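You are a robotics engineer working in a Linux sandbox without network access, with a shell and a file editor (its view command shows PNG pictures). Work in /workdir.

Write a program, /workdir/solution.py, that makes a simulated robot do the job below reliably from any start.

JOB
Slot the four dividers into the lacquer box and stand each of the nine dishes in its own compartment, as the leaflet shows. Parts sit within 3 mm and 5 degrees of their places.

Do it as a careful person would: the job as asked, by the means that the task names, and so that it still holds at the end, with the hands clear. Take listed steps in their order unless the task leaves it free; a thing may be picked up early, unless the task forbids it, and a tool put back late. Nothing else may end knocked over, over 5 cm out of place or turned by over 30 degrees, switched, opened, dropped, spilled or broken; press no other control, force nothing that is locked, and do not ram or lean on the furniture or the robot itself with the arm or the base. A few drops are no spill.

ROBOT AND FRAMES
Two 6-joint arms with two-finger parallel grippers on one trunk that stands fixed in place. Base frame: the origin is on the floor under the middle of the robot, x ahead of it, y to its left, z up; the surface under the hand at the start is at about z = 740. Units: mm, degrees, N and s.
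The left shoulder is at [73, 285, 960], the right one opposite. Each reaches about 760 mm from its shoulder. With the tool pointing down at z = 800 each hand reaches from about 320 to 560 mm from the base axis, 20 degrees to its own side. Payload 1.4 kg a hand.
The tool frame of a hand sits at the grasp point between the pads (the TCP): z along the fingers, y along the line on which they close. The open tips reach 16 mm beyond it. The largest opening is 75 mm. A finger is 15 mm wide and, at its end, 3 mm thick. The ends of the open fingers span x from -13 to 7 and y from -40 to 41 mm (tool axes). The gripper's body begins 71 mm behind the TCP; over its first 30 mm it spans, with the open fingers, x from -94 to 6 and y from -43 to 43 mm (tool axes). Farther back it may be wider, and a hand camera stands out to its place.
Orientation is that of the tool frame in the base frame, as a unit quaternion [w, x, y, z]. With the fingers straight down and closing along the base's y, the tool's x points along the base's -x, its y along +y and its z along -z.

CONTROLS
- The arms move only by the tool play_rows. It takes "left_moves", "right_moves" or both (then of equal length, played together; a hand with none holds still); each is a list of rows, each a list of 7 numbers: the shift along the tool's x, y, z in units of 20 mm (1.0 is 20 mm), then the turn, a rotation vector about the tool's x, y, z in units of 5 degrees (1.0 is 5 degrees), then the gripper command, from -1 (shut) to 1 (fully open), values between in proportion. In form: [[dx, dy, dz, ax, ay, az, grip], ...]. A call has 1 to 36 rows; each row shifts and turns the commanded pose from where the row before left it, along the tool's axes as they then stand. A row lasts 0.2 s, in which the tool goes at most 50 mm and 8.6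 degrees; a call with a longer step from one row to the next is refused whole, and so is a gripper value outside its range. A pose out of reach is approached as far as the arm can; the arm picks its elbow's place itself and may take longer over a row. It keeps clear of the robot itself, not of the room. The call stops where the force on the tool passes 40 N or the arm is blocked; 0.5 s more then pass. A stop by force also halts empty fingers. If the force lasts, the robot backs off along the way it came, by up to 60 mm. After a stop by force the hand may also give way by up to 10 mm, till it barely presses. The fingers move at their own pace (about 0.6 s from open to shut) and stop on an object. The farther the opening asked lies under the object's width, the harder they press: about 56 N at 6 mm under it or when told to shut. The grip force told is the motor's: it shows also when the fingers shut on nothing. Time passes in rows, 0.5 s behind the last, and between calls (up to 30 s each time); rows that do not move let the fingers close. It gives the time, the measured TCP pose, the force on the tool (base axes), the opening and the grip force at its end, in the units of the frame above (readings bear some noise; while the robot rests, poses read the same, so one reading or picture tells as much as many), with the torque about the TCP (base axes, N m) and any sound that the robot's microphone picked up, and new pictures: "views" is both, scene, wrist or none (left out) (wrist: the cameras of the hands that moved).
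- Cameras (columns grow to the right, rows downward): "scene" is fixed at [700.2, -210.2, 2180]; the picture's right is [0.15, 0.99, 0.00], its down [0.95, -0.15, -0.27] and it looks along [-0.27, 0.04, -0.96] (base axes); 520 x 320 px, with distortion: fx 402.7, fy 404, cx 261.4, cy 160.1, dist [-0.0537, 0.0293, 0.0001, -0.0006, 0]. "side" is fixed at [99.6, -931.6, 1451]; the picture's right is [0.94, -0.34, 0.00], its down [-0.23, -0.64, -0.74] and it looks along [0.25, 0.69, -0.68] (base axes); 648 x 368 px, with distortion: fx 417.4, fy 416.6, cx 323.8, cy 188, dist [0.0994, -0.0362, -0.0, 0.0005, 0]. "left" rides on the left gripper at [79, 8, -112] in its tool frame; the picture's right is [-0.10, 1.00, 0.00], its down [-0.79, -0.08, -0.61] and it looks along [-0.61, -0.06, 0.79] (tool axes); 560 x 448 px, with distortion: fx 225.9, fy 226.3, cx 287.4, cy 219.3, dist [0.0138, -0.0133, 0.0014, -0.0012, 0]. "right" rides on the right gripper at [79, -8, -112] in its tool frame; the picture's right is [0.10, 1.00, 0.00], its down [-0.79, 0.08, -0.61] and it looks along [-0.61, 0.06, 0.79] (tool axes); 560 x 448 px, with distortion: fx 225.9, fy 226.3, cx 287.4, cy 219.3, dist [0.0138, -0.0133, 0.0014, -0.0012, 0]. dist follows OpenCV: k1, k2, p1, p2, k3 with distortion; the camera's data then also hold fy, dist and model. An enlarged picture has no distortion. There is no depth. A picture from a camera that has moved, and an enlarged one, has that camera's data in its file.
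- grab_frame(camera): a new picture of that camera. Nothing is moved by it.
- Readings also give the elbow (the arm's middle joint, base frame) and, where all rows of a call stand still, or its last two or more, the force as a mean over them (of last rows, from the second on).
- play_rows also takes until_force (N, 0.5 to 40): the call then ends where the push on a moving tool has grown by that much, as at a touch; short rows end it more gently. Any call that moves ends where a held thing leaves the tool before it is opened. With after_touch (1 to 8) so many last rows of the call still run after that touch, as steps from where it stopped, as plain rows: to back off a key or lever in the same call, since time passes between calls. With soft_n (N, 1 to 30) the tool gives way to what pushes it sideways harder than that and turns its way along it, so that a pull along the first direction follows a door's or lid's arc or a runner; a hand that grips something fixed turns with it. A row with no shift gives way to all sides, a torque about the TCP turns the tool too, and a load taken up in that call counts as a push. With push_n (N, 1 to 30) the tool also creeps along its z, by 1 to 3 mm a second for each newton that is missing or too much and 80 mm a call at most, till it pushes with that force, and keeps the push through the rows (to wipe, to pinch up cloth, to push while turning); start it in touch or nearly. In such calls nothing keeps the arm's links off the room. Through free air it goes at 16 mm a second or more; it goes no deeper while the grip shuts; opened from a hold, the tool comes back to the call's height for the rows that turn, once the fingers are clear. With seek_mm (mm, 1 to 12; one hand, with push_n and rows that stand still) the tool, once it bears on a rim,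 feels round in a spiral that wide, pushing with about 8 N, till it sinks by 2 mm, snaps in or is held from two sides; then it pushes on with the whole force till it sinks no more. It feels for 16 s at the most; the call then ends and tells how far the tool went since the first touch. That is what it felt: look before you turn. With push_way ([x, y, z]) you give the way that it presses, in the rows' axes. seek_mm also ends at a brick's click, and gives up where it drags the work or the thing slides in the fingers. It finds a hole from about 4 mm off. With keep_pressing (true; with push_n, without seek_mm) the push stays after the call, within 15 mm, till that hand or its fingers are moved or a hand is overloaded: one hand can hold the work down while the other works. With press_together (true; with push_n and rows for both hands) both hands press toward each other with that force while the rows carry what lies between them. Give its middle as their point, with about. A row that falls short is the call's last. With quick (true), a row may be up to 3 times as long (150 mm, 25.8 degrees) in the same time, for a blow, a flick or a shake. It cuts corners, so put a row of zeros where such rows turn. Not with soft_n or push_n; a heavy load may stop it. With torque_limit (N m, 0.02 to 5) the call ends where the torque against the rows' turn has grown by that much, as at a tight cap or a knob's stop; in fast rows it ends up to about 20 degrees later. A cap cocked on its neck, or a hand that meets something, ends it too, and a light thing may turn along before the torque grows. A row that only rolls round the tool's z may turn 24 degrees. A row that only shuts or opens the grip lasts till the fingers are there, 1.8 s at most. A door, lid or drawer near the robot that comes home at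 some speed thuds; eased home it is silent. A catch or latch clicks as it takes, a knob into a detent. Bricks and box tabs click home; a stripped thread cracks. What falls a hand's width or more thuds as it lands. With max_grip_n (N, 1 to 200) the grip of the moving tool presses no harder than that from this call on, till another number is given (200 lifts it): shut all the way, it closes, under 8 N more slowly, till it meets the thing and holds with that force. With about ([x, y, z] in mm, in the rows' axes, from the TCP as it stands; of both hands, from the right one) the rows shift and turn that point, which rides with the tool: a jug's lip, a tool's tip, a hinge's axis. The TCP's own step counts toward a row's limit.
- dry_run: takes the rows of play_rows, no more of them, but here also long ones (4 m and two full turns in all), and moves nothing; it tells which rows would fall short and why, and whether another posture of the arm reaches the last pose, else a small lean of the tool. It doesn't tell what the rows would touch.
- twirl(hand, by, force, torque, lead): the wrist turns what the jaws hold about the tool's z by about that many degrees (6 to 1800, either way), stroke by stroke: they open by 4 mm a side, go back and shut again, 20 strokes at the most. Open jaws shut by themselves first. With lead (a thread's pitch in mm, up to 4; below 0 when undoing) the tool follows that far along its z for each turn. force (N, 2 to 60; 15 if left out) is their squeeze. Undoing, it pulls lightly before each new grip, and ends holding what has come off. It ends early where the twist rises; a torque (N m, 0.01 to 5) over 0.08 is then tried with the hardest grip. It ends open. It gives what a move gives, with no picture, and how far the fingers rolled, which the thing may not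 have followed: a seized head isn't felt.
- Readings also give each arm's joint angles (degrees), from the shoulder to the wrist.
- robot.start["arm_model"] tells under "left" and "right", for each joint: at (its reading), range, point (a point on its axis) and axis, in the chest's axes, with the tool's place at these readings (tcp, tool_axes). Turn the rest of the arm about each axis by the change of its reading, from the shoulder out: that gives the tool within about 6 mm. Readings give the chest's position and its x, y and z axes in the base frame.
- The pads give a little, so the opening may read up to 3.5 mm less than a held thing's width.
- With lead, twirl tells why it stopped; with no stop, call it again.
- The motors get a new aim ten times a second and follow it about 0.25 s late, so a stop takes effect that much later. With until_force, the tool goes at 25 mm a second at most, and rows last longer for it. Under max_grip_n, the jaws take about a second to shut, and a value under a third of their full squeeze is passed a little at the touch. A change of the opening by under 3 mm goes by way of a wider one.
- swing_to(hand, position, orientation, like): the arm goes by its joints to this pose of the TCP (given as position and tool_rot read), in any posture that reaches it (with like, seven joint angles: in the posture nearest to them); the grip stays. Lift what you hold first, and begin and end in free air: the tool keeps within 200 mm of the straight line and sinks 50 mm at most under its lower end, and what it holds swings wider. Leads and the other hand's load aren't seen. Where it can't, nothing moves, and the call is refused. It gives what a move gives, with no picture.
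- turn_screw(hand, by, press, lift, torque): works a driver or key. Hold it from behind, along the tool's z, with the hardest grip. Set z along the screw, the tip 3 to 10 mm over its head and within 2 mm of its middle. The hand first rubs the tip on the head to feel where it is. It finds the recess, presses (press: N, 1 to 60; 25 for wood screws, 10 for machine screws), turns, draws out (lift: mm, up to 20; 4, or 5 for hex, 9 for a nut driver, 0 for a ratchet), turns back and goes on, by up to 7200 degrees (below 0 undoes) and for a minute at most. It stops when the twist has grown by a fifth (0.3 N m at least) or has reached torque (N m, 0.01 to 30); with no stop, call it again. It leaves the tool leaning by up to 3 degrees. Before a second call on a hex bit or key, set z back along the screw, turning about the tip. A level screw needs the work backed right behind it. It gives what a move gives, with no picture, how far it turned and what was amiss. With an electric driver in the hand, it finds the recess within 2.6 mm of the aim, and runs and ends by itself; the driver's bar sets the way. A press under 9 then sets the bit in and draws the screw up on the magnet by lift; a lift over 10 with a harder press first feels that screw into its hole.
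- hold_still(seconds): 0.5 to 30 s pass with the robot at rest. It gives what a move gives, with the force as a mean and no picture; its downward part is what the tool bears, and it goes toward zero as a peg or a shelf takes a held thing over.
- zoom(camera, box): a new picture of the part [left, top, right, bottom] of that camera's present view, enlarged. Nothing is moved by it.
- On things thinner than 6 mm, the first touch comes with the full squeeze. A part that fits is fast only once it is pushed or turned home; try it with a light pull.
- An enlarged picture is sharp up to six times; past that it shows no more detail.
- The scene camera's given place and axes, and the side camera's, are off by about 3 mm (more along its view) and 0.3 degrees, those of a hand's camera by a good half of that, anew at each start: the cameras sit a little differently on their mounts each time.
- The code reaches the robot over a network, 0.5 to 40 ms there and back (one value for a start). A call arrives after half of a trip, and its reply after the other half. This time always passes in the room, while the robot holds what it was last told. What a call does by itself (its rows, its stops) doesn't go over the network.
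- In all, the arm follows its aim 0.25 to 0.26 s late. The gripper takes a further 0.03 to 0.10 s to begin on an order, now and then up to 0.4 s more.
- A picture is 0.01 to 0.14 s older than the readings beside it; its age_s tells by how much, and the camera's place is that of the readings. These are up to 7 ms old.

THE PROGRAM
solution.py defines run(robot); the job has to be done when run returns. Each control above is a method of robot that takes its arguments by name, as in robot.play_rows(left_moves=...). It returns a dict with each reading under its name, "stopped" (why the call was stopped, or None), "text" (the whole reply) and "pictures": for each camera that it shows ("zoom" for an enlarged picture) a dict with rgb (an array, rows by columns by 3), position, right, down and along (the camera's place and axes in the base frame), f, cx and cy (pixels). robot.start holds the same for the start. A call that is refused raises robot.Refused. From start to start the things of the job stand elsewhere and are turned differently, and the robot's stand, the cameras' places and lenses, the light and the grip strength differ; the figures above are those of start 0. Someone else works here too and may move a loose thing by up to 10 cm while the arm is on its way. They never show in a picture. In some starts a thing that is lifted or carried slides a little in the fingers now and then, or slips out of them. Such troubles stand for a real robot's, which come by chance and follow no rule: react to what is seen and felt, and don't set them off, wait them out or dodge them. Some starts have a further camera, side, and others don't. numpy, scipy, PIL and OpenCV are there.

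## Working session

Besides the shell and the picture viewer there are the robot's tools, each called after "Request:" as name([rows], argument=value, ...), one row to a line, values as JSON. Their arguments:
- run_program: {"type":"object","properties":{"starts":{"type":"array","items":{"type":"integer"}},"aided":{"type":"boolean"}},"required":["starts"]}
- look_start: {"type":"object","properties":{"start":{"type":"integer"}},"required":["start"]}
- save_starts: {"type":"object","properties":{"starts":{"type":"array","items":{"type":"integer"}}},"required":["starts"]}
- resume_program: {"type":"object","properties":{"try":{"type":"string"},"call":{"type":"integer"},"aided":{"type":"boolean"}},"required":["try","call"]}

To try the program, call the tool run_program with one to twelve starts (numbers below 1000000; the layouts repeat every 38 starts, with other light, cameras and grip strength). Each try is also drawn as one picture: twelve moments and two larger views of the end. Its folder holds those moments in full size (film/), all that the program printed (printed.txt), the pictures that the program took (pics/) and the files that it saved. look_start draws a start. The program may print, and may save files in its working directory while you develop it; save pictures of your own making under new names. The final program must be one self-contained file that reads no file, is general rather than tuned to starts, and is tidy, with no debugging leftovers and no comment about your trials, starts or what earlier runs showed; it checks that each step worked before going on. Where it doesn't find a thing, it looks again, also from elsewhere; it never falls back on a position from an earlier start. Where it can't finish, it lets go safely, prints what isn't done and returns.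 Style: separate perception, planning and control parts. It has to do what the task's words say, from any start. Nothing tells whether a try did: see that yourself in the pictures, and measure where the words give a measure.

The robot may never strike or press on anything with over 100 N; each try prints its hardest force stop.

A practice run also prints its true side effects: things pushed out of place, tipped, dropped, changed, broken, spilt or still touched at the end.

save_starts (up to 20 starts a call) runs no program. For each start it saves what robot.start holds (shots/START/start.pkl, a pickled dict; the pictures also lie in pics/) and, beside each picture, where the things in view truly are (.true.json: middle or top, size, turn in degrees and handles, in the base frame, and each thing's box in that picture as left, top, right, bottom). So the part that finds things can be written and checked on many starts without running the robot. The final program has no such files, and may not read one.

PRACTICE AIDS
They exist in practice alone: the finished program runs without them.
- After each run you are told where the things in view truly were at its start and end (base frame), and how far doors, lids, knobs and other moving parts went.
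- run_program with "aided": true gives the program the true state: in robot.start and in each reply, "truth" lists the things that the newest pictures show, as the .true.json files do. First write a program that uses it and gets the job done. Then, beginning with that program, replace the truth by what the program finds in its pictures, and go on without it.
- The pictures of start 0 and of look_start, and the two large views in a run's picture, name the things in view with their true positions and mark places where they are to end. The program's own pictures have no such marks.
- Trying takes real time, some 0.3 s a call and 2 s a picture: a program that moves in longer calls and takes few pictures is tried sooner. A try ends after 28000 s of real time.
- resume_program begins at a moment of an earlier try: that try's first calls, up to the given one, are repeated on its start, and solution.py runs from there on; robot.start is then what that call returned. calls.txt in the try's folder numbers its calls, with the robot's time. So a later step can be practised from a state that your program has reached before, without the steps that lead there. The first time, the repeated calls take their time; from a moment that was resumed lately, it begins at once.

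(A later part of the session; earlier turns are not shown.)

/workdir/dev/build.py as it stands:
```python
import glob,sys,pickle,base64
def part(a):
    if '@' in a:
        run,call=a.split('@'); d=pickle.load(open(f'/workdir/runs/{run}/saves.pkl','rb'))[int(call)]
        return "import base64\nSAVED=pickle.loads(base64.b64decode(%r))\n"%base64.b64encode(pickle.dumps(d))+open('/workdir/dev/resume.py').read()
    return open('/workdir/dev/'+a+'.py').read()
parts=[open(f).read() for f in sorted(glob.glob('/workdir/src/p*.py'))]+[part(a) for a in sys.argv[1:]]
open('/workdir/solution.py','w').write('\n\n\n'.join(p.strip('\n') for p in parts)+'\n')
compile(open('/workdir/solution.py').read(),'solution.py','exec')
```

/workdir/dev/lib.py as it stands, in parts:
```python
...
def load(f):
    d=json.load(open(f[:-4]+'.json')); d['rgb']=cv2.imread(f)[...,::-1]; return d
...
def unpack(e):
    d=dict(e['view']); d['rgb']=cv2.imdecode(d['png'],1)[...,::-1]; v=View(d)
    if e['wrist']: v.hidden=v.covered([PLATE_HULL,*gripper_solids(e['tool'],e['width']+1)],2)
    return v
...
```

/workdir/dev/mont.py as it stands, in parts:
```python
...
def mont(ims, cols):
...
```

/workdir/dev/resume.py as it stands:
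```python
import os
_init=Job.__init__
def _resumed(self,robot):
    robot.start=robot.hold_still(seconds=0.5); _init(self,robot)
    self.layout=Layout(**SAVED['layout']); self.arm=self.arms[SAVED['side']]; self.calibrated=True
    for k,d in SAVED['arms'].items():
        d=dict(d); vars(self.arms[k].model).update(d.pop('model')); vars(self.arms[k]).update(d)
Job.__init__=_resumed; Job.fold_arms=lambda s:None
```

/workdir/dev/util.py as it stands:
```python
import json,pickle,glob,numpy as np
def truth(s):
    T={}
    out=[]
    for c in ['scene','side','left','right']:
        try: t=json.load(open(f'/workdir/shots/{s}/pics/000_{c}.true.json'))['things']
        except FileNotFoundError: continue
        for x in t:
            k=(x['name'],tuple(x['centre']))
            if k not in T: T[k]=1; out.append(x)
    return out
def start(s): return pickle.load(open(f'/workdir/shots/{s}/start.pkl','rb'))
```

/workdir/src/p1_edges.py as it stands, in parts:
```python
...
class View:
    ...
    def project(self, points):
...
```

```bash
cd /workdir; sed -n 261,460p src/p6_job.py; cat dev/trace.py dev/drop.py dev/lib.py
```

```text
            home = fit_shape(view, outline, box @ slot, (0.5, 0.3, 0.4, 0.5, 0.1, 0.1))
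            high = best_fit(view, outline, [box @ slot @ stand for stand in HIGH_STANDS], (3, 2, 3, 2, 1.5, 1))
            if home.holds(max(0.45, high.share - 0.1)):
                layout.filled.append((kind, slot))
                return
            if high.holds(0.55):
                layout.racked.append((kind, layout.box @ inv(box) @ high.pose))
                return
        raise Trouble(f"the {title(kind)} is not to be seen in its slot")

    def deliver_bar(self, kind, slot):
        load = self.load
        for gap in ENTRY_GAPS[load.setbacks:]:
            (put,) = bar_stations(self.arm.model, self.layout, self.layout.box @ slot, [load.grasp], BAR_RELEASE)[1]
            if put and self.insert_bar(slot @ put.spin, put.way, gap):
                break
        else:
            self.return_bar()
            raise Trouble(f"the {title(kind)} does not go into its slot")
        self.release(BAR_RELEASE)
        self.arm.step(pose(put.way) @ self.arm.tool)
        self.inspect_bar(kind, slot @ put.spin)

    def return_bar(self):
        """Stand the divider on the tray again. Its foot is pressed down a little, which sets it level in the fingers."""
        arm, load = self.arm, self.load
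        (put,) = bar_stations(arm.model, self.layout, self.bar_rest, [load.grasp], BAR_RELEASE)[1]
        if put is None:
            raise Trouble(f"there is no place within reach for the {title(load.name)}")
        goal = self.bar_rest @ put.spin @ inv(load.pose)
        self.travel_to(pose(put.way) @ goal)
        arm.settle(raised(goal, 6), load.pose, (3, 1.5, 3, 1, 1, 1))
        arm.step(raised(goal, -4), load.pose, pace=0.25)
        self.release(BAR_RELEASE)
        arm.step(pose(put.way) @ goal)

    # ---- Dishes

    def sight_dish(self, view, name, guess, doubt):
        """A dish in line with the fingers, as the hand's camera places it. The doubt's y runs from pad to pad."""
        layout, tool = self.layout, self.arm.tool
        nearer = [apply(frame, DISH_HULL) for other, frame in layout.dishes.items()
                  if other != name and distance(frame, view.pose) < distance(guess, view.pose)]
        sunk = layout.in_box(guess[:3, 3]) and guess[2, 3] < TABLE_Z + BOX_TOP - 5 and tilt_of(guess) < FALLEN
        pivot = level_pose(apply(guess, DISH_MIDDLE), np.degrees(np.arctan2(-tool[0, 1], tool[1, 1])))
        fit = fit_shape(view, partial(dish_outline, sunk=sunk), guess, doubt, pivot,
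                        view.covered([apply(self.arm.model.base, PLATE_HULL), *nearer], 1))
        if not (fit.holds(0.5) and looks_like(view, fit.pose, name)):
            raise Trouble(f"the hand's camera does not show the {title(name)} where it was")
        return fit.pose

    def choose_dish(self):
        """The next dish that can be fetched, and how. One that is astray in the box comes first."""
        layout = self.layout
        waiting = [name for name in CELLS if name not in layout.placed]
        if not self.unsure - set(layout.dishes):
            for name in sorted(filter(layout.dishes.__contains__, waiting), key=lambda name: not layout.in_box(layout.dishes[name][:3, 3])):
                move = plan_dish(self.models, layout, name)
                if move is None or move.cost > 13:
                    move = plan_dish(self.models, layout, name, layout.rests(name, layout.dishes[name])[:45])
                if move:
                    return name, move
        raise Trouble(f"the {title(waiting[0])} is not to be seen within reach")

    def fetch_dish(self, name, move):
        arm, layout = self.use(move.side), self.layout
        dish, hold, way = layout.dishes[name], move.pick.spin @ move.grasp.tool, pose(move.pick.way)
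        focus, slack = pose(8 * Z, move.grasp.tool[:3, :3].T), (2.5, 2, 2.5, 1.2, 2, 3)
        askew = 0.6 if tilt_of(dish) < FALLEN else 3

        def sight(doubt=2):
            nonlocal dish
            dish = self.sight_dish(arm.look(), name, dish, (doubt, doubt, 0.4 * doubt, askew, askew, askew))
            return arm.model.within_reach(upright(dish) @ hold)

        arm.opening = DISH_OPENING
        self.travel_to(way @ upright(dish) @ hold)
        self.unsure.add(name)
        goal = sight(6)
        if np.isinf(strain(arm.model, upright(dish) @ hold)):
            layout.dishes[name] = dish
            return
        arm.settle(pose(0.6 * move.pick.way) @ goal, focus, (5, 2, 7, 2, 3, 3))
        arm.settle(goal, focus, slack)
        goal = arm.align(sight, focus, slack)
        self.take(Load(name, between_pads(inv(arm.tool) @ dish, DISH_RIM), move.grasp, move.stopover), DISH_GRIP)
        del layout.dishes[name]
        arm.step(way @ goal)

    def deliver_dish(self, name):
        """Put the dish where it was meant to go, or else on the nearest free place that the hand can reach."""
        layout, load = self.layout, self.load
        wanted = layout.box @ CELLS[name] if load.stopover is None else load.stopover
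        for place in filter(partial(layout.has_room, name), (wanted, *layout.rests(name, wanted))):
            (put,) = dish_stations(self.arm.model, layout, name, place, [load.grasp])[1]
            if put:
                break
        else:
            raise Trouble(f"there is no place within reach for the {title(name)}")
        self.stand_dish(upright(place) @ put.spin, put.way)
        self.unsure.discard(name)
        off = inv(layout.box @ CELLS[name]) @ layout.dishes[name]
        if np.hypot(*off[:2, 3]) < WELL_PLACED:
            layout.placed.add(name)

    def stand_dish(self, place, way):
        """Lower the dish, steering by the box if it goes in there, let go, and note where it has come to stand."""
        arm, load, box = self.arm, self.load, self.layout.box
        target, in_box = inv(box) @ place, self.layout.in_box(place[:3, 3])
        allowance = self.allowances.get(load.name, np.zeros(3))

        def at(height):
            rotation = (box @ target @ load.grasp.tool)[:3, :3]
            askew = np.degrees(np.cross(rotation @ load.pose[:3, 2], box[:3, 2]))
            rotation = turn(askew * min(1, 4 / (np.linalg.norm(askew) + 1e-9))) @ rotation
            dip = DISH_FOOT[0] * np.sin(np.radians(tilt_of(rotation @ load.pose[:3, :3])))
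            return pose(apply(box @ target, allowance + Z * (height + dip)) - rotation @ load.pose[:3, 3], rotation)

        def sight(height, doubt=1.5, slip=(0.2, 0.01, 1, 0.01, 0.3, 0.01)):
            nonlocal box
            view = arm.look()
            load.pose = inv(arm.tool) @ self.sight_dish(view, load.name, arm.tool @ held, slip)
            box = self.sight_box(view, box, doubt) if in_box else box
            return at(height)

        self.travel_to(pose(way) @ place @ load.grasp.tool)
        held = load.pose
        try:
            goal = sight(0, 4, (0.5, 0.2, 3, 0.2, 3, 0.01))
        except Trouble:
            goal = sight(0, 4, (4, 0.2, 5, 0.2, 8, 0.01))
        arm.settle(pose(0.7 * way) @ goal, load.pose, (3, 3, 3, 1.5, 1.5, 3))
        held = load.pose
        arm.settle(at(7), load.pose, (2, 2, 3, 1.5, 1.5, 4))
        if in_box:
            arm.align(partial(sight, 2), load.pose, (1.2, 1.2, 2, 2, 2, 6), looks=4)
        else:
            arm.step(at(-4), load.pose, (1, 1, 1, 2.5, 2.5, 5), pace=0.25)
        dish = upright(arm.tool @ load.pose)
        self.release(DISH_OPENING - 2)
        self.layout.dishes[load.name] = place
        arm.step(pose(way) @ arm.tool)
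        view = arm.look()
        if in_box:
            box = self.sight_box(view, box, 2)
            dish = self.sight_dish(view, load.name, box @ target, (2.5, 2.5, 0.1, 0.3, 0.3, 0.01))
            self.allowances[load.name] = np.clip(allowance - 0.3 * (inv(box @ target) @ dish)[:3, 3], -1.5, 1.5)
        else:
            dish = self.sight_dish(view, load.name, dish, (3, 3, 3, 2, 2, 0.01))
        self.layout.dishes[load.name] = self.layout.box @ inv(box) @ dish

    # ---- The order of the work

    def next_step(self):
        """What the leaflet asks for next, or None when all is in."""
        layout = self.layout
        if not self.calibrated:
            return self.calibrate
        if len(layout.filled) < len(SLOTS):
            return partial(self.deliver_bar if self.load else self.fetch_bar, *SLOTS[len(layout.filled)])
        if self.load:
            return partial(self.deliver_dish, self.load.name)
        return partial(self.fetch_dish, *self.choose_dish()) if self.undone() else None

    def undone(self):
        return ([title(kind) for kind, _ in SLOTS[len(self.layout.filled):]]
                + [title(name) for name in CELLS if name not in self.layout.placed])

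    def work(self):
        """Go through the steps until a fresh look over the table finds nothing left, or nothing gets on any more."""
        self.fold_arms()
        fewest, idle, upset, looked = np.inf, 0, False, False
        while idle < 3 * MOST_SETBACKS and (self.undone() or not looked):
            idle += 1
            if len(self.undone()) < fewest:
                idle, fewest = 0, len(self.undone())
                for model in self.models.values():
                    model.setbacks.clear()
            try:
                if upset:
                    self.back_off()
                step = None if upset or self.layout.box is None else self.next_step()
                (step or self.survey)()
                upset, looked = False, step is None
            except (Trouble, self.robot.Refused) as trouble:
                print(f"Setback: {trouble}")
                upset = True


def run(robot):
    job = Job(robot)
    job.work()
    print("Not in place: " + ", ".join(job.undone()) if job.undone() else "All dividers and dishes are in their places.")
import pickle, sys, traceback
np.set_printoptions(precision=2,suppress=True,linewidth=200)
LOG=[]; STATE={'truth':[],'calls':0}
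def packed(v):
    r,d,a,p=v.pose[:3].T
    return dict(png=cv2.imencode('.jpg',v.rgb.clip(0,255).astype(np.uint8)[...,::-1],[cv2.IMWRITE_JPEG_QUALITY,98,cv2.IMWRITE_JPEG_SAMPLING_FACTOR,cv2.IMWRITE_JPEG_SAMPLING_FACTOR_444])[1],position=p,right=r,down=d,along=a,f=v.focal[0],fy=v.focal[1],cx=v.centre[0],cy=v.centre[1],dist=v.distortion)
class Spy:
    def __init__(s,r): s.r=r; s.start=r.start; s.Refused=r.Refused
    def __getattr__(s,n):
        def f(**k):
            STATE['calls']+=1
            r=getattr(s.r,n)(**k)
            if n in('grab_frame','zoom'): STATE['truth']=r.get('truth',[])
            odd={a:b for a,b in r.items() if 'sound' in a or 'hear' in a or 'micro' in a}
            if odd or r.get('stopped'): print('   !!',STATE['calls'],odd,r.get('stopped'))
            return r
        return f
def wrapm(cls,name,before=None,after=None):
    g=getattr(cls,name,None)
    if g is None: return
    def f(self,*a,**k):
        if before: before(self,*a,**k)
        r=g(self,*a,**k)
        if after: after(self,r,*a,**k)
        return r
    setattr(cls,name,f)
def _view(self,v,*a,**k):
    J=STATE['job']; A=self if isinstance(self,Arm) else J.arm; v.index=len(LOG)
    LOG.append(dict(view=packed(v),wrist=isinstance(self,Arm),side=A.side,tool=A.tool,joints=A.joints,width=A.width,truth=STATE['truth'],held=J.load and J.load.pose,fits=[],call=STATE['calls'],filled=list(J.layout.filled),dishes=dict(J.layout.dishes),box=J.layout.box,racked=list(J.layout.racked),leaflet=J.layout.leaflet,errors={s:m.errors for s,m in J.models.items()}))
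wrapm(Arm,'look',after=_view); wrapm(Arm,'look_closer',after=_view); wrapm(Job,'table_view',after=_view); wrapm(Job,'box_view',after=_view)
_fit=fit_shape
def fit_shape(view,outline,guess,doubt,pivot=None,hidden=None):
    f=_fit(view,outline,guess,doubt,pivot,hidden); n=getattr(outline,'func',outline).__name__; kw=getattr(outline,'keywords',{})
    if hasattr(view,'index'):
        e=LOG[view.index]; e['fits'].append(dict(name=n,kw=pickle.loads(pickle.dumps(kw)),guess=guess,doubt=doubt,pivot=pivot,pose=f.pose,share=f.share,hidden=cv2.imencode('.png',view.hidden if hidden is None else hidden)[1] if e['wrist'] else None))
        P=guess if pivot is None else pivot
        if e['wrist']: print('   #%d c%d %s %.2f/%d'%(view.index,e['call'],n[:-8],f.share,f.count),twist(np.eye(4),inv(P)@f.pose@inv(guess)@P))
    return f
def _st0(self,*a,**k): STATE['q']=self.joints
def _st1(self,r,goal,focus=np.eye(4),*a,**k): print('      step',self.joints-STATE['q'],'miss',self.miss(goal,focus),'F',self.force.round())
wrapm(Arm,'step',_st0,_st1)
wrapm(Arm,'grip',after=lambda s,r,o,*a,**k:print('   grip',o,'->',s.width))
wrapm(Job,'calibrate',after=lambda s,r:[print('CAL',m.side,len(m.sightings),m.errors) for m in s.models.values()])
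wrapm(Arm,'feel_along',_st0,lambda s,r,goals,focus,*a:_st1(s,r,goals[-1],focus))
def _mv(m): return m and '%s lean %d cost %.1f firm %d yaw %d at %s via %s'%(m.side,round(np.degrees(np.arcsin(m.grasp.tool[0,2]))),m.cost,m.grasp.firm,yaw_of(m.pick.spin),apply(m.grasp.tool,8*Z),None if m.stopover is None else m.stopover[:3,3])
def wrapf(name,after):
    g=globals()[name]
    def f(*a,**k):
        r=g(*a,**k); after(r,*a,**k); return r
    globals()[name]=f
wrapf('plan_bar',lambda r,*a:print(' PLAN',_mv(r))); wrapf('plan_dish',lambda r,*a:print(' PLAN',_mv(r)))
for _n in ('fetch_bar','fetch_dish','deliver_bar','deliver_dish','inspect_bar'):
    wrapm(Job,_n,before=lambda s,k,*a,_n=_n:print(_n.upper(),k,'c%d'%STATE['calls']))
wrapm(Job,'insert_bar',after=lambda s,r,*a:print(' INSERTED',r))
def _off(L,n): o=inv(L.box@CELLS[n])@L.dishes[n]; return '%s %s %.1f'%(n,o[:3,3],tilt_of(o))
def _true(n):
    T={t['name']:t for t in STATE['truth']}
    if n+' dish' not in T or 'lacquer box' not in T: return ''
    b=T['lacquer box']; return 'true %s'%(apply(inv(level_pose(b['centre'],wrap(b['yaw'],90))@CELLS[n]),T[n+' dish']['centre'])[:2])
wrapm(Job,'deliver_dish',after=lambda s,r,n:print(' STOOD',_off(s.layout,n),_true(n)))
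wrapm(Job,'survey',after=lambda s,r:print('SURVEY #%d c%d box'%(len(LOG)-1,STATE['calls']),s.layout.box[:2,3],'%.1f'%yaw_of(s.layout.box),'bars',len(s.layout.racked),'+',len(s.layout.filled),'dishes',len(s.layout.dishes),'placed',len(s.layout.placed),'leaflet',s.layout.leaflet is not None,*['|'+n[:4]+str((inv(s.layout.box@CELLS[n])@d)[:2,3].round(1)) for n,d in s.layout.dishes.items() if s.layout.in_box(d[:3,3])]))
def _save(s,*a):
    import copy
    STATE.setdefault('saves',{})[STATE['calls']]=copy.deepcopy(dict(layout=vars(s.layout),side=s.arm.side,arms={k:dict({a:b for a,b in vars(A).items() if a not in('robot','model')},model=vars(A.model)) for k,A in s.arms.items()}))
wrapm(Job,'fetch_bar',before=_save); wrapm(Job,'fetch_dish',before=_save)
wrapm(Job,'__init__',before=lambda s,*a:STATE.update(job=s))
wrapm(Trouble,'__init__',before=lambda s,*a:print('TROUBLE c%d'%STATE['calls'],a[0][:100],STATE['job'].arm.tool[:3,3].round(),STATE['job'].arm.width))
_run=run
def run(robot):
    try: _run(Spy(robot))
    except Exception: traceback.print_exc(file=sys.stdout)
    pickle.dump(LOG,open('log.pkl','wb'))
    pickle.dump(STATE.get('saves'),open('saves.pkl','wb'))
    print(' '*3000)
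def work(self):
    import random
    rng=np.random.default_rng(int(self.robot.start['left_position'][0]*10))
    def until(done):
        upset=False
        for _ in range(30):
            if self.layout.box is not None and done() and not upset: return True
            try:
                if upset: self.back_off()
                (self.survey if upset or self.layout.box is None else self.next_step())(); upset=False
            except (Trouble,self.robot.Refused) as t: print('Setback',t); upset=True
    self.fold_arms()
    if not until(lambda:len(self.layout.filled)==4): return
    L=self.layout; used=[]
    def truth():
        self.robot.grab_frame(camera='scene'); T={t['name']:t for t in STATE['truth']}; B=T['lacquer box']
        M=L.box@inv(level_pose(np.array(B['centre'])-15*Z,wrap(B['yaw'],90)))
        return {n:(apply(M,T[n+' dish']['centre']),T[n+' dish'].get('tilt',0)) for n in CELLS if n+' dish' in T}
    names=list(CELLS); rng.shuffle(names); dropped=[]
    for name in names:
      try:
        for n,(p,t) in truth().items(): L.dishes[n]=pose(p-20*Z)
        move=plan_dish(self.models,replace(L,dishes={n:d for n,d in L.dishes.items() if n not in dropped or not L.in_box(d[:3,3])}),name)
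        if not move or not move.grasp.firm: continue
        self.fetch_dish(name,move)
        if not self.load: continue
        for k in range(300):
            p=L.box@pose((*rng.uniform(-135,135,2),7))
            if min([distance(p,d) for d in L.dishes.values()])>80-k/10 and (k>200 or min(np.abs((inv(L.box)@p-c)[:2,3]).max() for c in CELLS.values())>15):
                (put,)=dish_stations(self.arm.model,L,name,raised(p,50),[self.load.grasp])[1]
                if put: break
        arm=self.arm; goal=upright(raised(p,50))@put.spin@self.load.grasp.tool
        d=unit((goal-arm.tool)[:3,3]*[1,1,0]); v=rng.choice([0,10,18,24])
        self.travel_to(pose(-d*v*4)@goal)
        path=[arm.model.joints(pose(d*v*k)@goal) for k in range(-3,3)]
        rows=[]
        for k,q in enumerate(path):
            if k==2: arm.opening=63
            if np.isfinite(q).all(): rows+=arm._rows_to(arm._order(q))
        arm._play(rows+[[0,0,0,0,0,0,.68]]*2); self.carry(None); dropped.append(name); L.dishes[name]=raised(p,15); self.perch=None
        arm.step(raised(arm.tool,25)); self.park()
        T=truth(); print('DROP',name,v,T.get(name),apply(inv(L.box),T[name][0]))
      except (Trouble,self.robot.Refused,KeyError) as t:
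        print('Setback',t); self.back_off()
        if self.load: self.release(63); dropped.append(name)
        self.park()
    self.park(); whole=self.table_view(); T=truth()
    for n,(p,t) in T.items(): L.dishes[n]=pose(p-14*Z)
    for name in dropped:
        if name not in T: continue
        p,t=T[name]
        if t<3 and p[2]<770: continue
        try:
            side='right' if p[1]<120 else 'left'; arm=self.use(side); arm.opening=75
            for ahead,h in ((60,90),(20,80)):
                b=bearing_from(side,p); tool=viewpoint(arm.model,L,apply(level_pose(p,b),(ahead,0,h)),b,-10)
                if tool is None: continue
                self.travel_to(tool); v=arm.look(); LOG[-1]['target']=name; LOG[-1]['at']=p
                try: self.sight_box(v,L.box,4)
                except Trouble: pass
        except (Trouble,self.robot.Refused) as t: print('Setback',t); self.back_off()
    self.park()
Job.work=work
import glob,sys,pickle,json,time
sys.path.insert(0,'/workdir/dev')
from mont import mont
import util
for _f in sorted(glob.glob('/workdir/src/p*.py')): exec(compile(open(_f).read(),_f,'exec'))
np.set_printoptions(precision=2,suppress=True,linewidth=180)
def rpose(r,s):
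    q=r[s+'_tool_rot']; return pose(r[s+'_position'],Rotation.from_quat(list(q[1:])+[q[0]]).as_matrix())
def draw(view,sets,mask=None,scale=1):
    im=np.ascontiguousarray(view.rgb[...,::-1].astype(np.uint8))
    if mask is not None: im[cv2.morphologyEx(mask,cv2.MORPH_GRADIENT,np.ones((2,2)))>0]=(255,0,255)
    im=cv2.resize(im,None,fx=scale,fy=scale,interpolation=cv2.INTER_CUBIC)
    for (fn,T),col in zip(sets,[(0,255,0),(255,255,0),(0,255,255),(255,0,0)]*9):
        p=view.project(apply(T,fn(apply(inv(T),view.pose[:3,3]))[:,0])); p=p[view.shows(p)]
        for u in (p+.5)*scale-.5: cv2.circle(im,tuple(np.round(u*8).astype(int)),4,col,-1,cv2.LINE_AA,3)
    return im
def load(f):
    d=json.load(open(f[:-4]+'.json')); d['rgb']=cv2.imread(f)[...,::-1]; return d
def truths(run):
    L=pickle.load(open(run+'/log.pkl','rb')); return L
def surveys():
    import os
    for r in sorted(glob.glob('/workdir/runs/010_*')+glob.glob('/workdir/runs/008_*')):
        s=int(r.split('start')[1]); f=f'/workdir/dev/cache/mosaic{s}.pkl'
        if not os.path.exists(f):
            L=pickle.load(open(r+'/log.pkl','rb')); v=stitched(View(L['scene']),[View(t) for t in L['tiles']],3)
            os.makedirs('/workdir/dev/cache',exist_ok=True); pickle.dump(packed(v),open(f,'wb'))
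        yield s,View(pickle.load(open(f,'rb'))),util.truth(s)
def packed(v):
    r,d,a,p=v.pose[:3].T
    return dict(rgb=v.rgb.clip(0,255).astype(np.uint8),position=p,right=r,down=d,along=a,f=v.focal[0],fy=v.focal[1],cx=v.centre[0],cy=v.centre[1],dist=v.distortion)
def runlog(run):
    r=glob.glob(f'/workdir/runs/{run}')[0]; return pickle.load(open(r+'/log.pkl','rb'))
def unpack(e):
    d=dict(e['view']); d['rgb']=cv2.imdecode(d['png'],1)[...,::-1]; v=View(d)
    if e['wrist']: v.hidden=v.covered([PLATE_HULL,*gripper_solids(e['tool'],e['width']+1)],2)
    return v
def shown(e,scale=1,marks=True):
    v=unpack(e); im=draw(v,[(partial(globals()[f['name']],**f['kw']),f['pose']) for f in e['fits'][-(3 if e['wrist'] else 40):] if f['name'] in globals() and marks],None,scale); return im
```

```bash
cd /workdir; python3 dev/build.py trace; for r in runs/024_*; do echo == $r; grep -E "^DROP|Setback|Traceback" $r/printed.txt | cut -c1-170; done; cat dev/mont.py dev/show.py
```

```text
== runs/024_start39
DROP chestnut 24 (array([367.  , -72.34, 774.  ]), 62) [ -5.74 -15.1   34.  ]
DROP fish cake 18 (array([255.97, -10.4 , 790.  ]), 0) [-117.8    44.95   50.  ]
DROP egg roll 18 (array([ 317.09, -241.37,  769.  ]), 89) [ -52.78 -184.95   29.  ]
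DROP salmon roe 10 (array([434.99, -55.3 , 772.  ]), 89) [61.96  3.08 32.  ]
DROP carrot 0 (array([ 306.03, -130.37,  772.  ]), 89) [-65.72 -74.16  32.  ]
DROP prawn 24 (array([369.95,  22.66, 772.  ]), 89) [-4.4  79.94 32.  ]
DROP lotus root 0 (array([ 466.04, -148.29,  772.  ]), 89) [ 94.57 -89.36  32.  ]
DROP black bean 18 (array([ 379.08, -218.33,  769.  ]), 19) [   8.81 -160.87   29.  ]
DROP kelp roll 24 (array([292.95,  26.62, 767.  ]), 0) [-81.45  82.59  27.  ]
== runs/024_start42
DROP chestnut 24 (array([ 300.59, -103.52,  774.  ]), 57) [  2.59 -64.02  34.  ]
DROP fish cake 0 (array([ 381.39, -130.13,  772.  ]), 89) [ 85.55 -82.86  32.  ]
DROP egg roll 18 (array([245.82,  57.9 , 767.  ]), 0) [-67.23  91.49  27.  ]
DROP salmon roe 24 (array([391.09, -38.2 , 772.  ]), 89) [86.49  9.57 32.  ]
DROP carrot 10 (array([393.53,  19.78, 772.  ]), 89) [83.43 67.53 32.  ]
DROP prawn 24 (array([ 232.99, -183.  ,  769.  ]), 20) [ -57.18 -149.55   29.  ]
DROP lotus root 0 (array([226.07, -39.95, 772.  ]), 89) [-77.62  -7.79  32.  ]
DROP black bean 0 (array([313.07, -40.61, 772.  ]), 89) [ 9.05 -0.21 32.  ]
DROP kelp roll 10 (array([299.66,  36.5 , 772.  ]), 89) [-11.6   75.28  32.  ]
== runs/024_start43
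Setback the hand's camera does not show the black divider where it was
Setback the hand's camera does not show the black divider where it was
Setback the hand's camera does not show the black divider where it was
Setback the hand's camera does not show the black divider where it was
Setback the hand's camera does not show the black divider where it was
DROP black bean 10 (array([ 479.6 , -237.81,  771.  ]), 55) [  91.38 -147.99   31.  ]
DROP kelp roll 18 (array([ 462.83, -167.5 ,  772.  ]), 89) [ 77.07 -77.14  32.  ]
DROP prawn 18 (array([457.45, -17.38, 767.  ]), 0) [76.93 73.07 27.  ]
DROP chestnut 24 (array([ 296.61, -178.59,  767.  ]), 0) [-89.44 -82.43  27.  ]
DROP salmon roe 0 (array([360.61,  49.32, 773.  ]), 67) [-17.53 143.11  33.  ]
DROP fish cake 10 (array([ 343.58, -123.41,  790.  ]), 0) [-40.57 -28.92  50.  ]
DROP egg roll 24 (array([   5.98, -553.56,   25.  ]), 89) [-392.94 -447.05 -715.  ]
DROP lotus root 24 (array([ 580.72, -117.56,  764.99]), 89) [196.63 -31.33  25.  ]
DROP carrot 24 (array([ 451.75, -343.33,  764.  ]), 180) [  59.87 -252.48   24.  ]
== runs/024_start44
DROP prawn 10 (array([415.98,  25.78, 774.  ]), 56) [-10.8   68.41  34.  ]
DROP black bean 24 (array([504.01,  30.12, 772.  ]), 89) [76.64 79.54 32.  ]
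DROP salmon roe 10 (array([366.14,  47.15, 772.  ]), 89) [-62.14  85.87  32.  ]
DROP fish cake 0 (array([ 415.97, -108.22,  772.  ]), 89) [ -0.45 -65.19  32.  ]
DROP chestnut 18 (array([ 303.86, -184.44,  763.  ]), 12) [-106.35 -149.84   23.  ]
DROP kelp roll 24 (array([ 441.97, -195.07,  770.  ]), 164) [  32.18 -149.77   30.  ]
DROP egg roll 24 (array([342.39, -37.05, 772.  ]), 89) [-79.31   0.09  32.  ]
DROP lotus root 24 (array([ 533.53, -150.15,  790.  ]), 0) [119.99 -97.91  50.  ]
== runs/024_start46
DROP fish cake 0 (array([425.42,  -7.12, 772.  ]), 89) [ 3. -4. 32.]
DROP black bean 0 (array([497.05, -71.53, 772.  ]), 89) [ 75. -68.  32.]
DROP kelp roll 18 (array([387.75,  51.1 , 790.  ]), 0) [-35.  54.  50.]
DROP carrot 24 (array([347.07, -68.67, 767.  ]), 0) [-75. -66.  27.]
DROP prawn 0 (array([ 440.32, -199.21,  764.  ]), 180) [  19. -196.   24.]
Setback the right arm cannot reach there
DROP salmon roe 24 (array([339.51,   8.37, 772.  ]), 89) [-83.  11.  32.]
Setback the right arm cannot reach there
DROP chestnut 10 (array([ 539.36, -192.77,  769.  ]), 89) [ 118. -189.   29.]
== runs/024_start47
DROP chestnut 24 (array([427.57,  -5.03, 772.  ]), 89) [ 2. 84. 32.]
DROP lotus root 18 (array([ 335.32, -162.88,  772.  ]), 89) [-90. -74.  32.]
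DROP black bean 10 (array([349.58,   2.09, 766.99]), 0) [-76.  91.  27.]
DROP salmon roe 0 (array([ 491.31, -172.13,  772.01]), 89) [ 66. -83.  32.]
DROP egg roll 0 (array([523.5 , -50.17, 790.01]), 0) [98. 39. 50.]
DROP fish cake 24 (array([ 310.39, -116.84,  789.99]), 0) [-115.  -28.   50.]
DROP carrot 18 (array([529.6 ,  14.82, 793.01]), 71) [104. 104.  53.]
DROP prawn 24 (array([ 445.08, -322.05,  764.01]), 180) [  20. -233.   24.]
== runs/024_start56
Setback the right arm was stopped: stopped in row 10 (right hand): the held thing left the tool; the commanded pose is now the measured one
DROP prawn 0 (array([ 433.05, -125.72,  767.  ]), 180) [ 79.05 -85.81  27.  ]
DROP carrot 10 (array([262.81,  -7.07, 790.  ]), 0) [-86.69  39.05  50.  ]
DROP kelp roll 10 (array([350.88, -45.89, 772.  ]), 89) [-0.1 -3.  32. ]
DROP lotus root 10 (array([265.73,  27.94, 772.  ]), 89) [-82.47  73.92  32.  ]
Setback the right arm was stopped: stopped in row 13 (right hand): the held thing left the tool; the commanded pose is now the measured one
DROP black bean 24 (array([ 318.17, -183.96,  783.  ]), 31) [ -37.9  -139.76   43.  ]
DROP salmon roe 18 (array([ 284.05, -126.03,  772.  ]), 89) [-69.86 -80.61  32.  ]
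DROP egg roll 0 (array([351.74,  27.11, 772.  ]), 89) [ 3.44 69.92 32.  ]
== runs/024_start66
DROP prawn 10 (array([-126.61,  351.33,   25.  ]), 89) [-536.5   377.51 -715.  ]
DROP salmon roe 24 (array([389.58, -28.43, 772.  ]), 89) [-7.55 15.75 32.  ]
DROP carrot 0 (array([422.52, 100.59, 771.  ]), 58) [ 20.92 145.82  31.  ]
DROP lotus root 10 (array([ 473.63, -138.39,  772.  ]), 89) [ 80.23 -91.26  32.  ]
DROP kelp roll 24 (array([ 319.66, -191.46,  771.  ]), 13) [ -71.82 -149.6    31.  ]
DROP chestnut 0 (array([314.55,  33.54, 772.  ]), 89) [-84.67  75.09  32.  ]
DROP fish cake 0 (array([ 320.62, -126.46,  772.  ]), 89) [-73.09 -84.6   32.  ]
Setback the right arm cannot reach there
import cv2, numpy as np, sys
def mont(ims, cols):
    h=max(i.shape[0] for i in ims); w=max(i.shape[1] for i in ims)
    rows=(len(ims)+cols-1)//cols
    o=np.zeros((rows*h,cols*w,3),np.uint8)
    for k,i in enumerate(ims):
        if i.ndim==2: i=cv2.cvtColor(i,cv2.COLOR_GRAY2BGR)
        o[k//cols*h:k//cols*h+i.shape[0],k%cols*w:k%cols*w+i.shape[1]]=i
    return o
# show.py run idx,idx,... [scale] [x0,y0,x1,y1] [nomarks]
from lib import *
L=runlog(sys.argv[1]); sc=float(sys.argv[3]) if len(sys.argv)>3 else 1
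b=[int(int(x)*sc) for x in (sys.argv[4] if len(sys.argv)>4 else '0,0,560,330').split(',')]
ims=[]
for i in map(int,sys.argv[2].split(',')):
    im=np.ascontiguousarray(shown(L[i],sc,len(sys.argv)<6)[b[1]:b[3],b[0]:b[2]]); cv2.putText(im,str(i),(3,15),0,.5,(255,255,255)); ims.append(im)
cv2.imwrite('/workdir/dev/a.png',mont(ims,max(1,min(len(ims),1700//ims[0].shape[1]))))
```

```bash
cd /workdir/dev; cat > t40.py <<'E'
from lib import *
import os
# cache: mosaics with fallen dishes and wrist views of them
out=[]
for r in sorted(glob.glob('/workdir/runs/024_*')):
    L=pickle.load(open(r+'/log.pkl','rb')); i=max(k for k,e in enumerate(L) if not e['wrist'])
    out.append((r.split('/')[-1],L[i],[e for e in L[i+1:] if 'target' in e]))
    print(r,i,len(out[-1][2]))
pickle.dump(out,open('cache/fallen.pkl','wb'))
print(out[0][1]['truth'][:3])
ims=[]
for r,e,ws in out:
    v=unpack(e); c=v.project(e['box'][:3,3]).astype(int)
    im=v.rgb[max(c[1]-160,0):c[1]+180,c[0]-230:c[0]+180,::-1].astype(np.uint8); ims.append(im)
cv2.imwrite('a.png',mont(ims,4))
E
python3 t40.py
```

```text
/workdir/runs/024_start39 86 16
/workdir/runs/024_start42 77 16
/workdir/runs/024_start43 101 11
/workdir/runs/024_start44 81 16
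/workdir/runs/024_start46 78 16
/workdir/runs/024_start47 77 14
/workdir/runs/024_start56 87 12
/workdir/runs/024_start66 74 14
[{'name': 'lacquer box', 'centre': [370.0, -55.0, 755.0], 'size': [246.0, 246.0, 30.0], 'yaw': -91.0, 'tilt': 0, 'foot_top_z': [740.0, 770.0]}, {'name': 'plain divider', 'centre': [330.0, -55.0, 758.0], 'size': [237.0, 5.0, 23.0], 'yaw': -91.0, 'tilt': 0, 'foot_top_z': [747.0, 770.0]}, {'name': 'black divider', 'centre': [369.0, -95.0, 759.0], 'size': [237.0, 5.0, 23.0], 'yaw': -1.0, 'tilt': 1, 'foot_top_z': [747.0, 770.0]}]
```

View /workdir/dev/a.png

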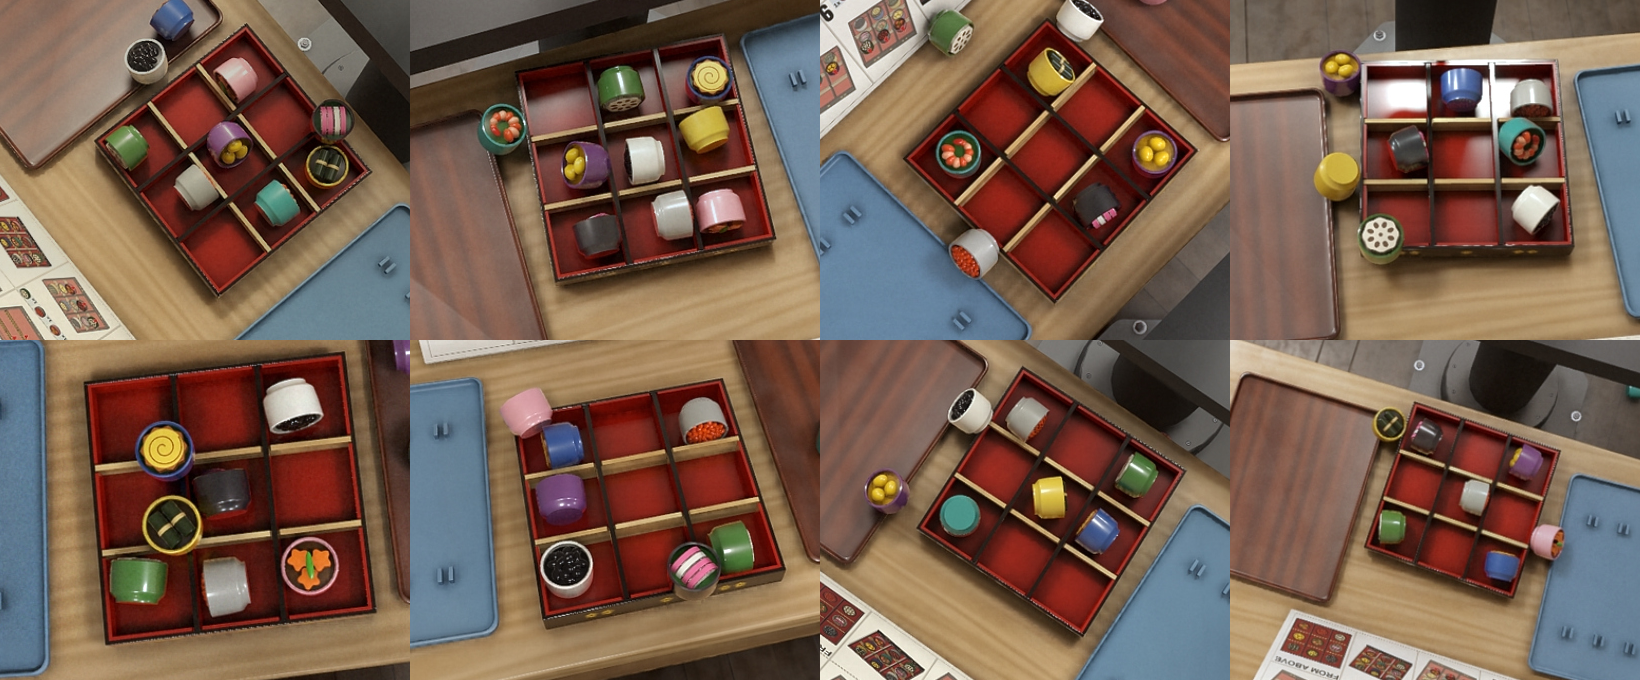

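```bash
cd /workdir/dev; cat > t41.py <<'E'
from lib import *
out=pickle.load(open('cache/fallen.pkl','rb'))
ims=[]
for r,e,ws in out:
    for w in ws[::2]:
        v=unpack(w); c=v.project(w['at']).astype(int)
        im=cv2.getRectSubPix(v.rgb[...,::-1].astype(np.uint8),(100,100),tuple(map(float,c))); ims.append(cv2.resize(im,None,fx=1.6,fy=1.6,interpolation=cv2.INTER_CUBIC))
cv2.imwrite('a.png',mont(ims,10))
print([t for t in out[0][1]['truth'] if 'dish' in t['name']])
E
python3 t41.py
```

```text
[{'name': 'black bean dish', 'centre': [376.0, -216.0, 769.0], 'size': [51.0, 51.0, 40.0], 'yaw': -47.0, 'tilt': 19, 'foot_top_z': [738.0, 800.0]}, {'name': 'egg roll dish', 'centre': [314.0, -239.0, 769.0], 'size': [51.0, 51.0, 40.0], 'yaw': -177.0, 'tilt': 89, 'foot_top_z': [732.0, 806.0]}, {'name': 'kelp roll dish', 'centre': [290.0, 29.0, 767.0], 'size': [51.0, 51.0, 40.0], 'yaw': -150.0, 'tilt': 0, 'foot_top_z': [747.0, 787.0]}, {'name': 'fish cake dish', 'centre': [253.0, -8.0, 790.0], 'size': [51.0, 51.0, 40.0], 'yaw': -129.0, 'tilt': 0, 'foot_top_z': [770.0, 810.0]}, {'name': 'prawn dish', 'centre': [367.0, 25.0, 772.0], 'size': [51.0, 51.0, 40.0], 'yaw': -90.0, 'tilt': 89, 'foot_top_z': [735.0, 809.0]}, {'name': 'chestnut dish', 'centre': [364.0, -70.0, 774.0], 'size': [51.0, 51.0, 40.0], 'yaw': -145.0, 'tilt': 62, 'foot_top_z': [734.0, 814.0]}, {'name': 'lotus root dish', 'centre': [463.0, -146.0, 772.0], 'size': [51.0, 51.0, 40.0], 'yaw': 100.0, 'tilt': 89, 'foot_top_z': [742.0, 802.0]}, {'name': 'salmon roe dish', 'centre': [432.0, -53.0, 772.0], 'size': [51.0, 51.0, 40.0], 'yaw': 89.0, 'tilt': 89, 'foot_top_z': [742.0, 802.0]}, {'name': 'carrot dish', 'centre': [303.0, -128.0, 772.0], 'size': [51.0, 51.0, 40.0], 'yaw': -89.0, 'tilt': 89, 'foot_top_z': [737.0, 807.0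]}]
```

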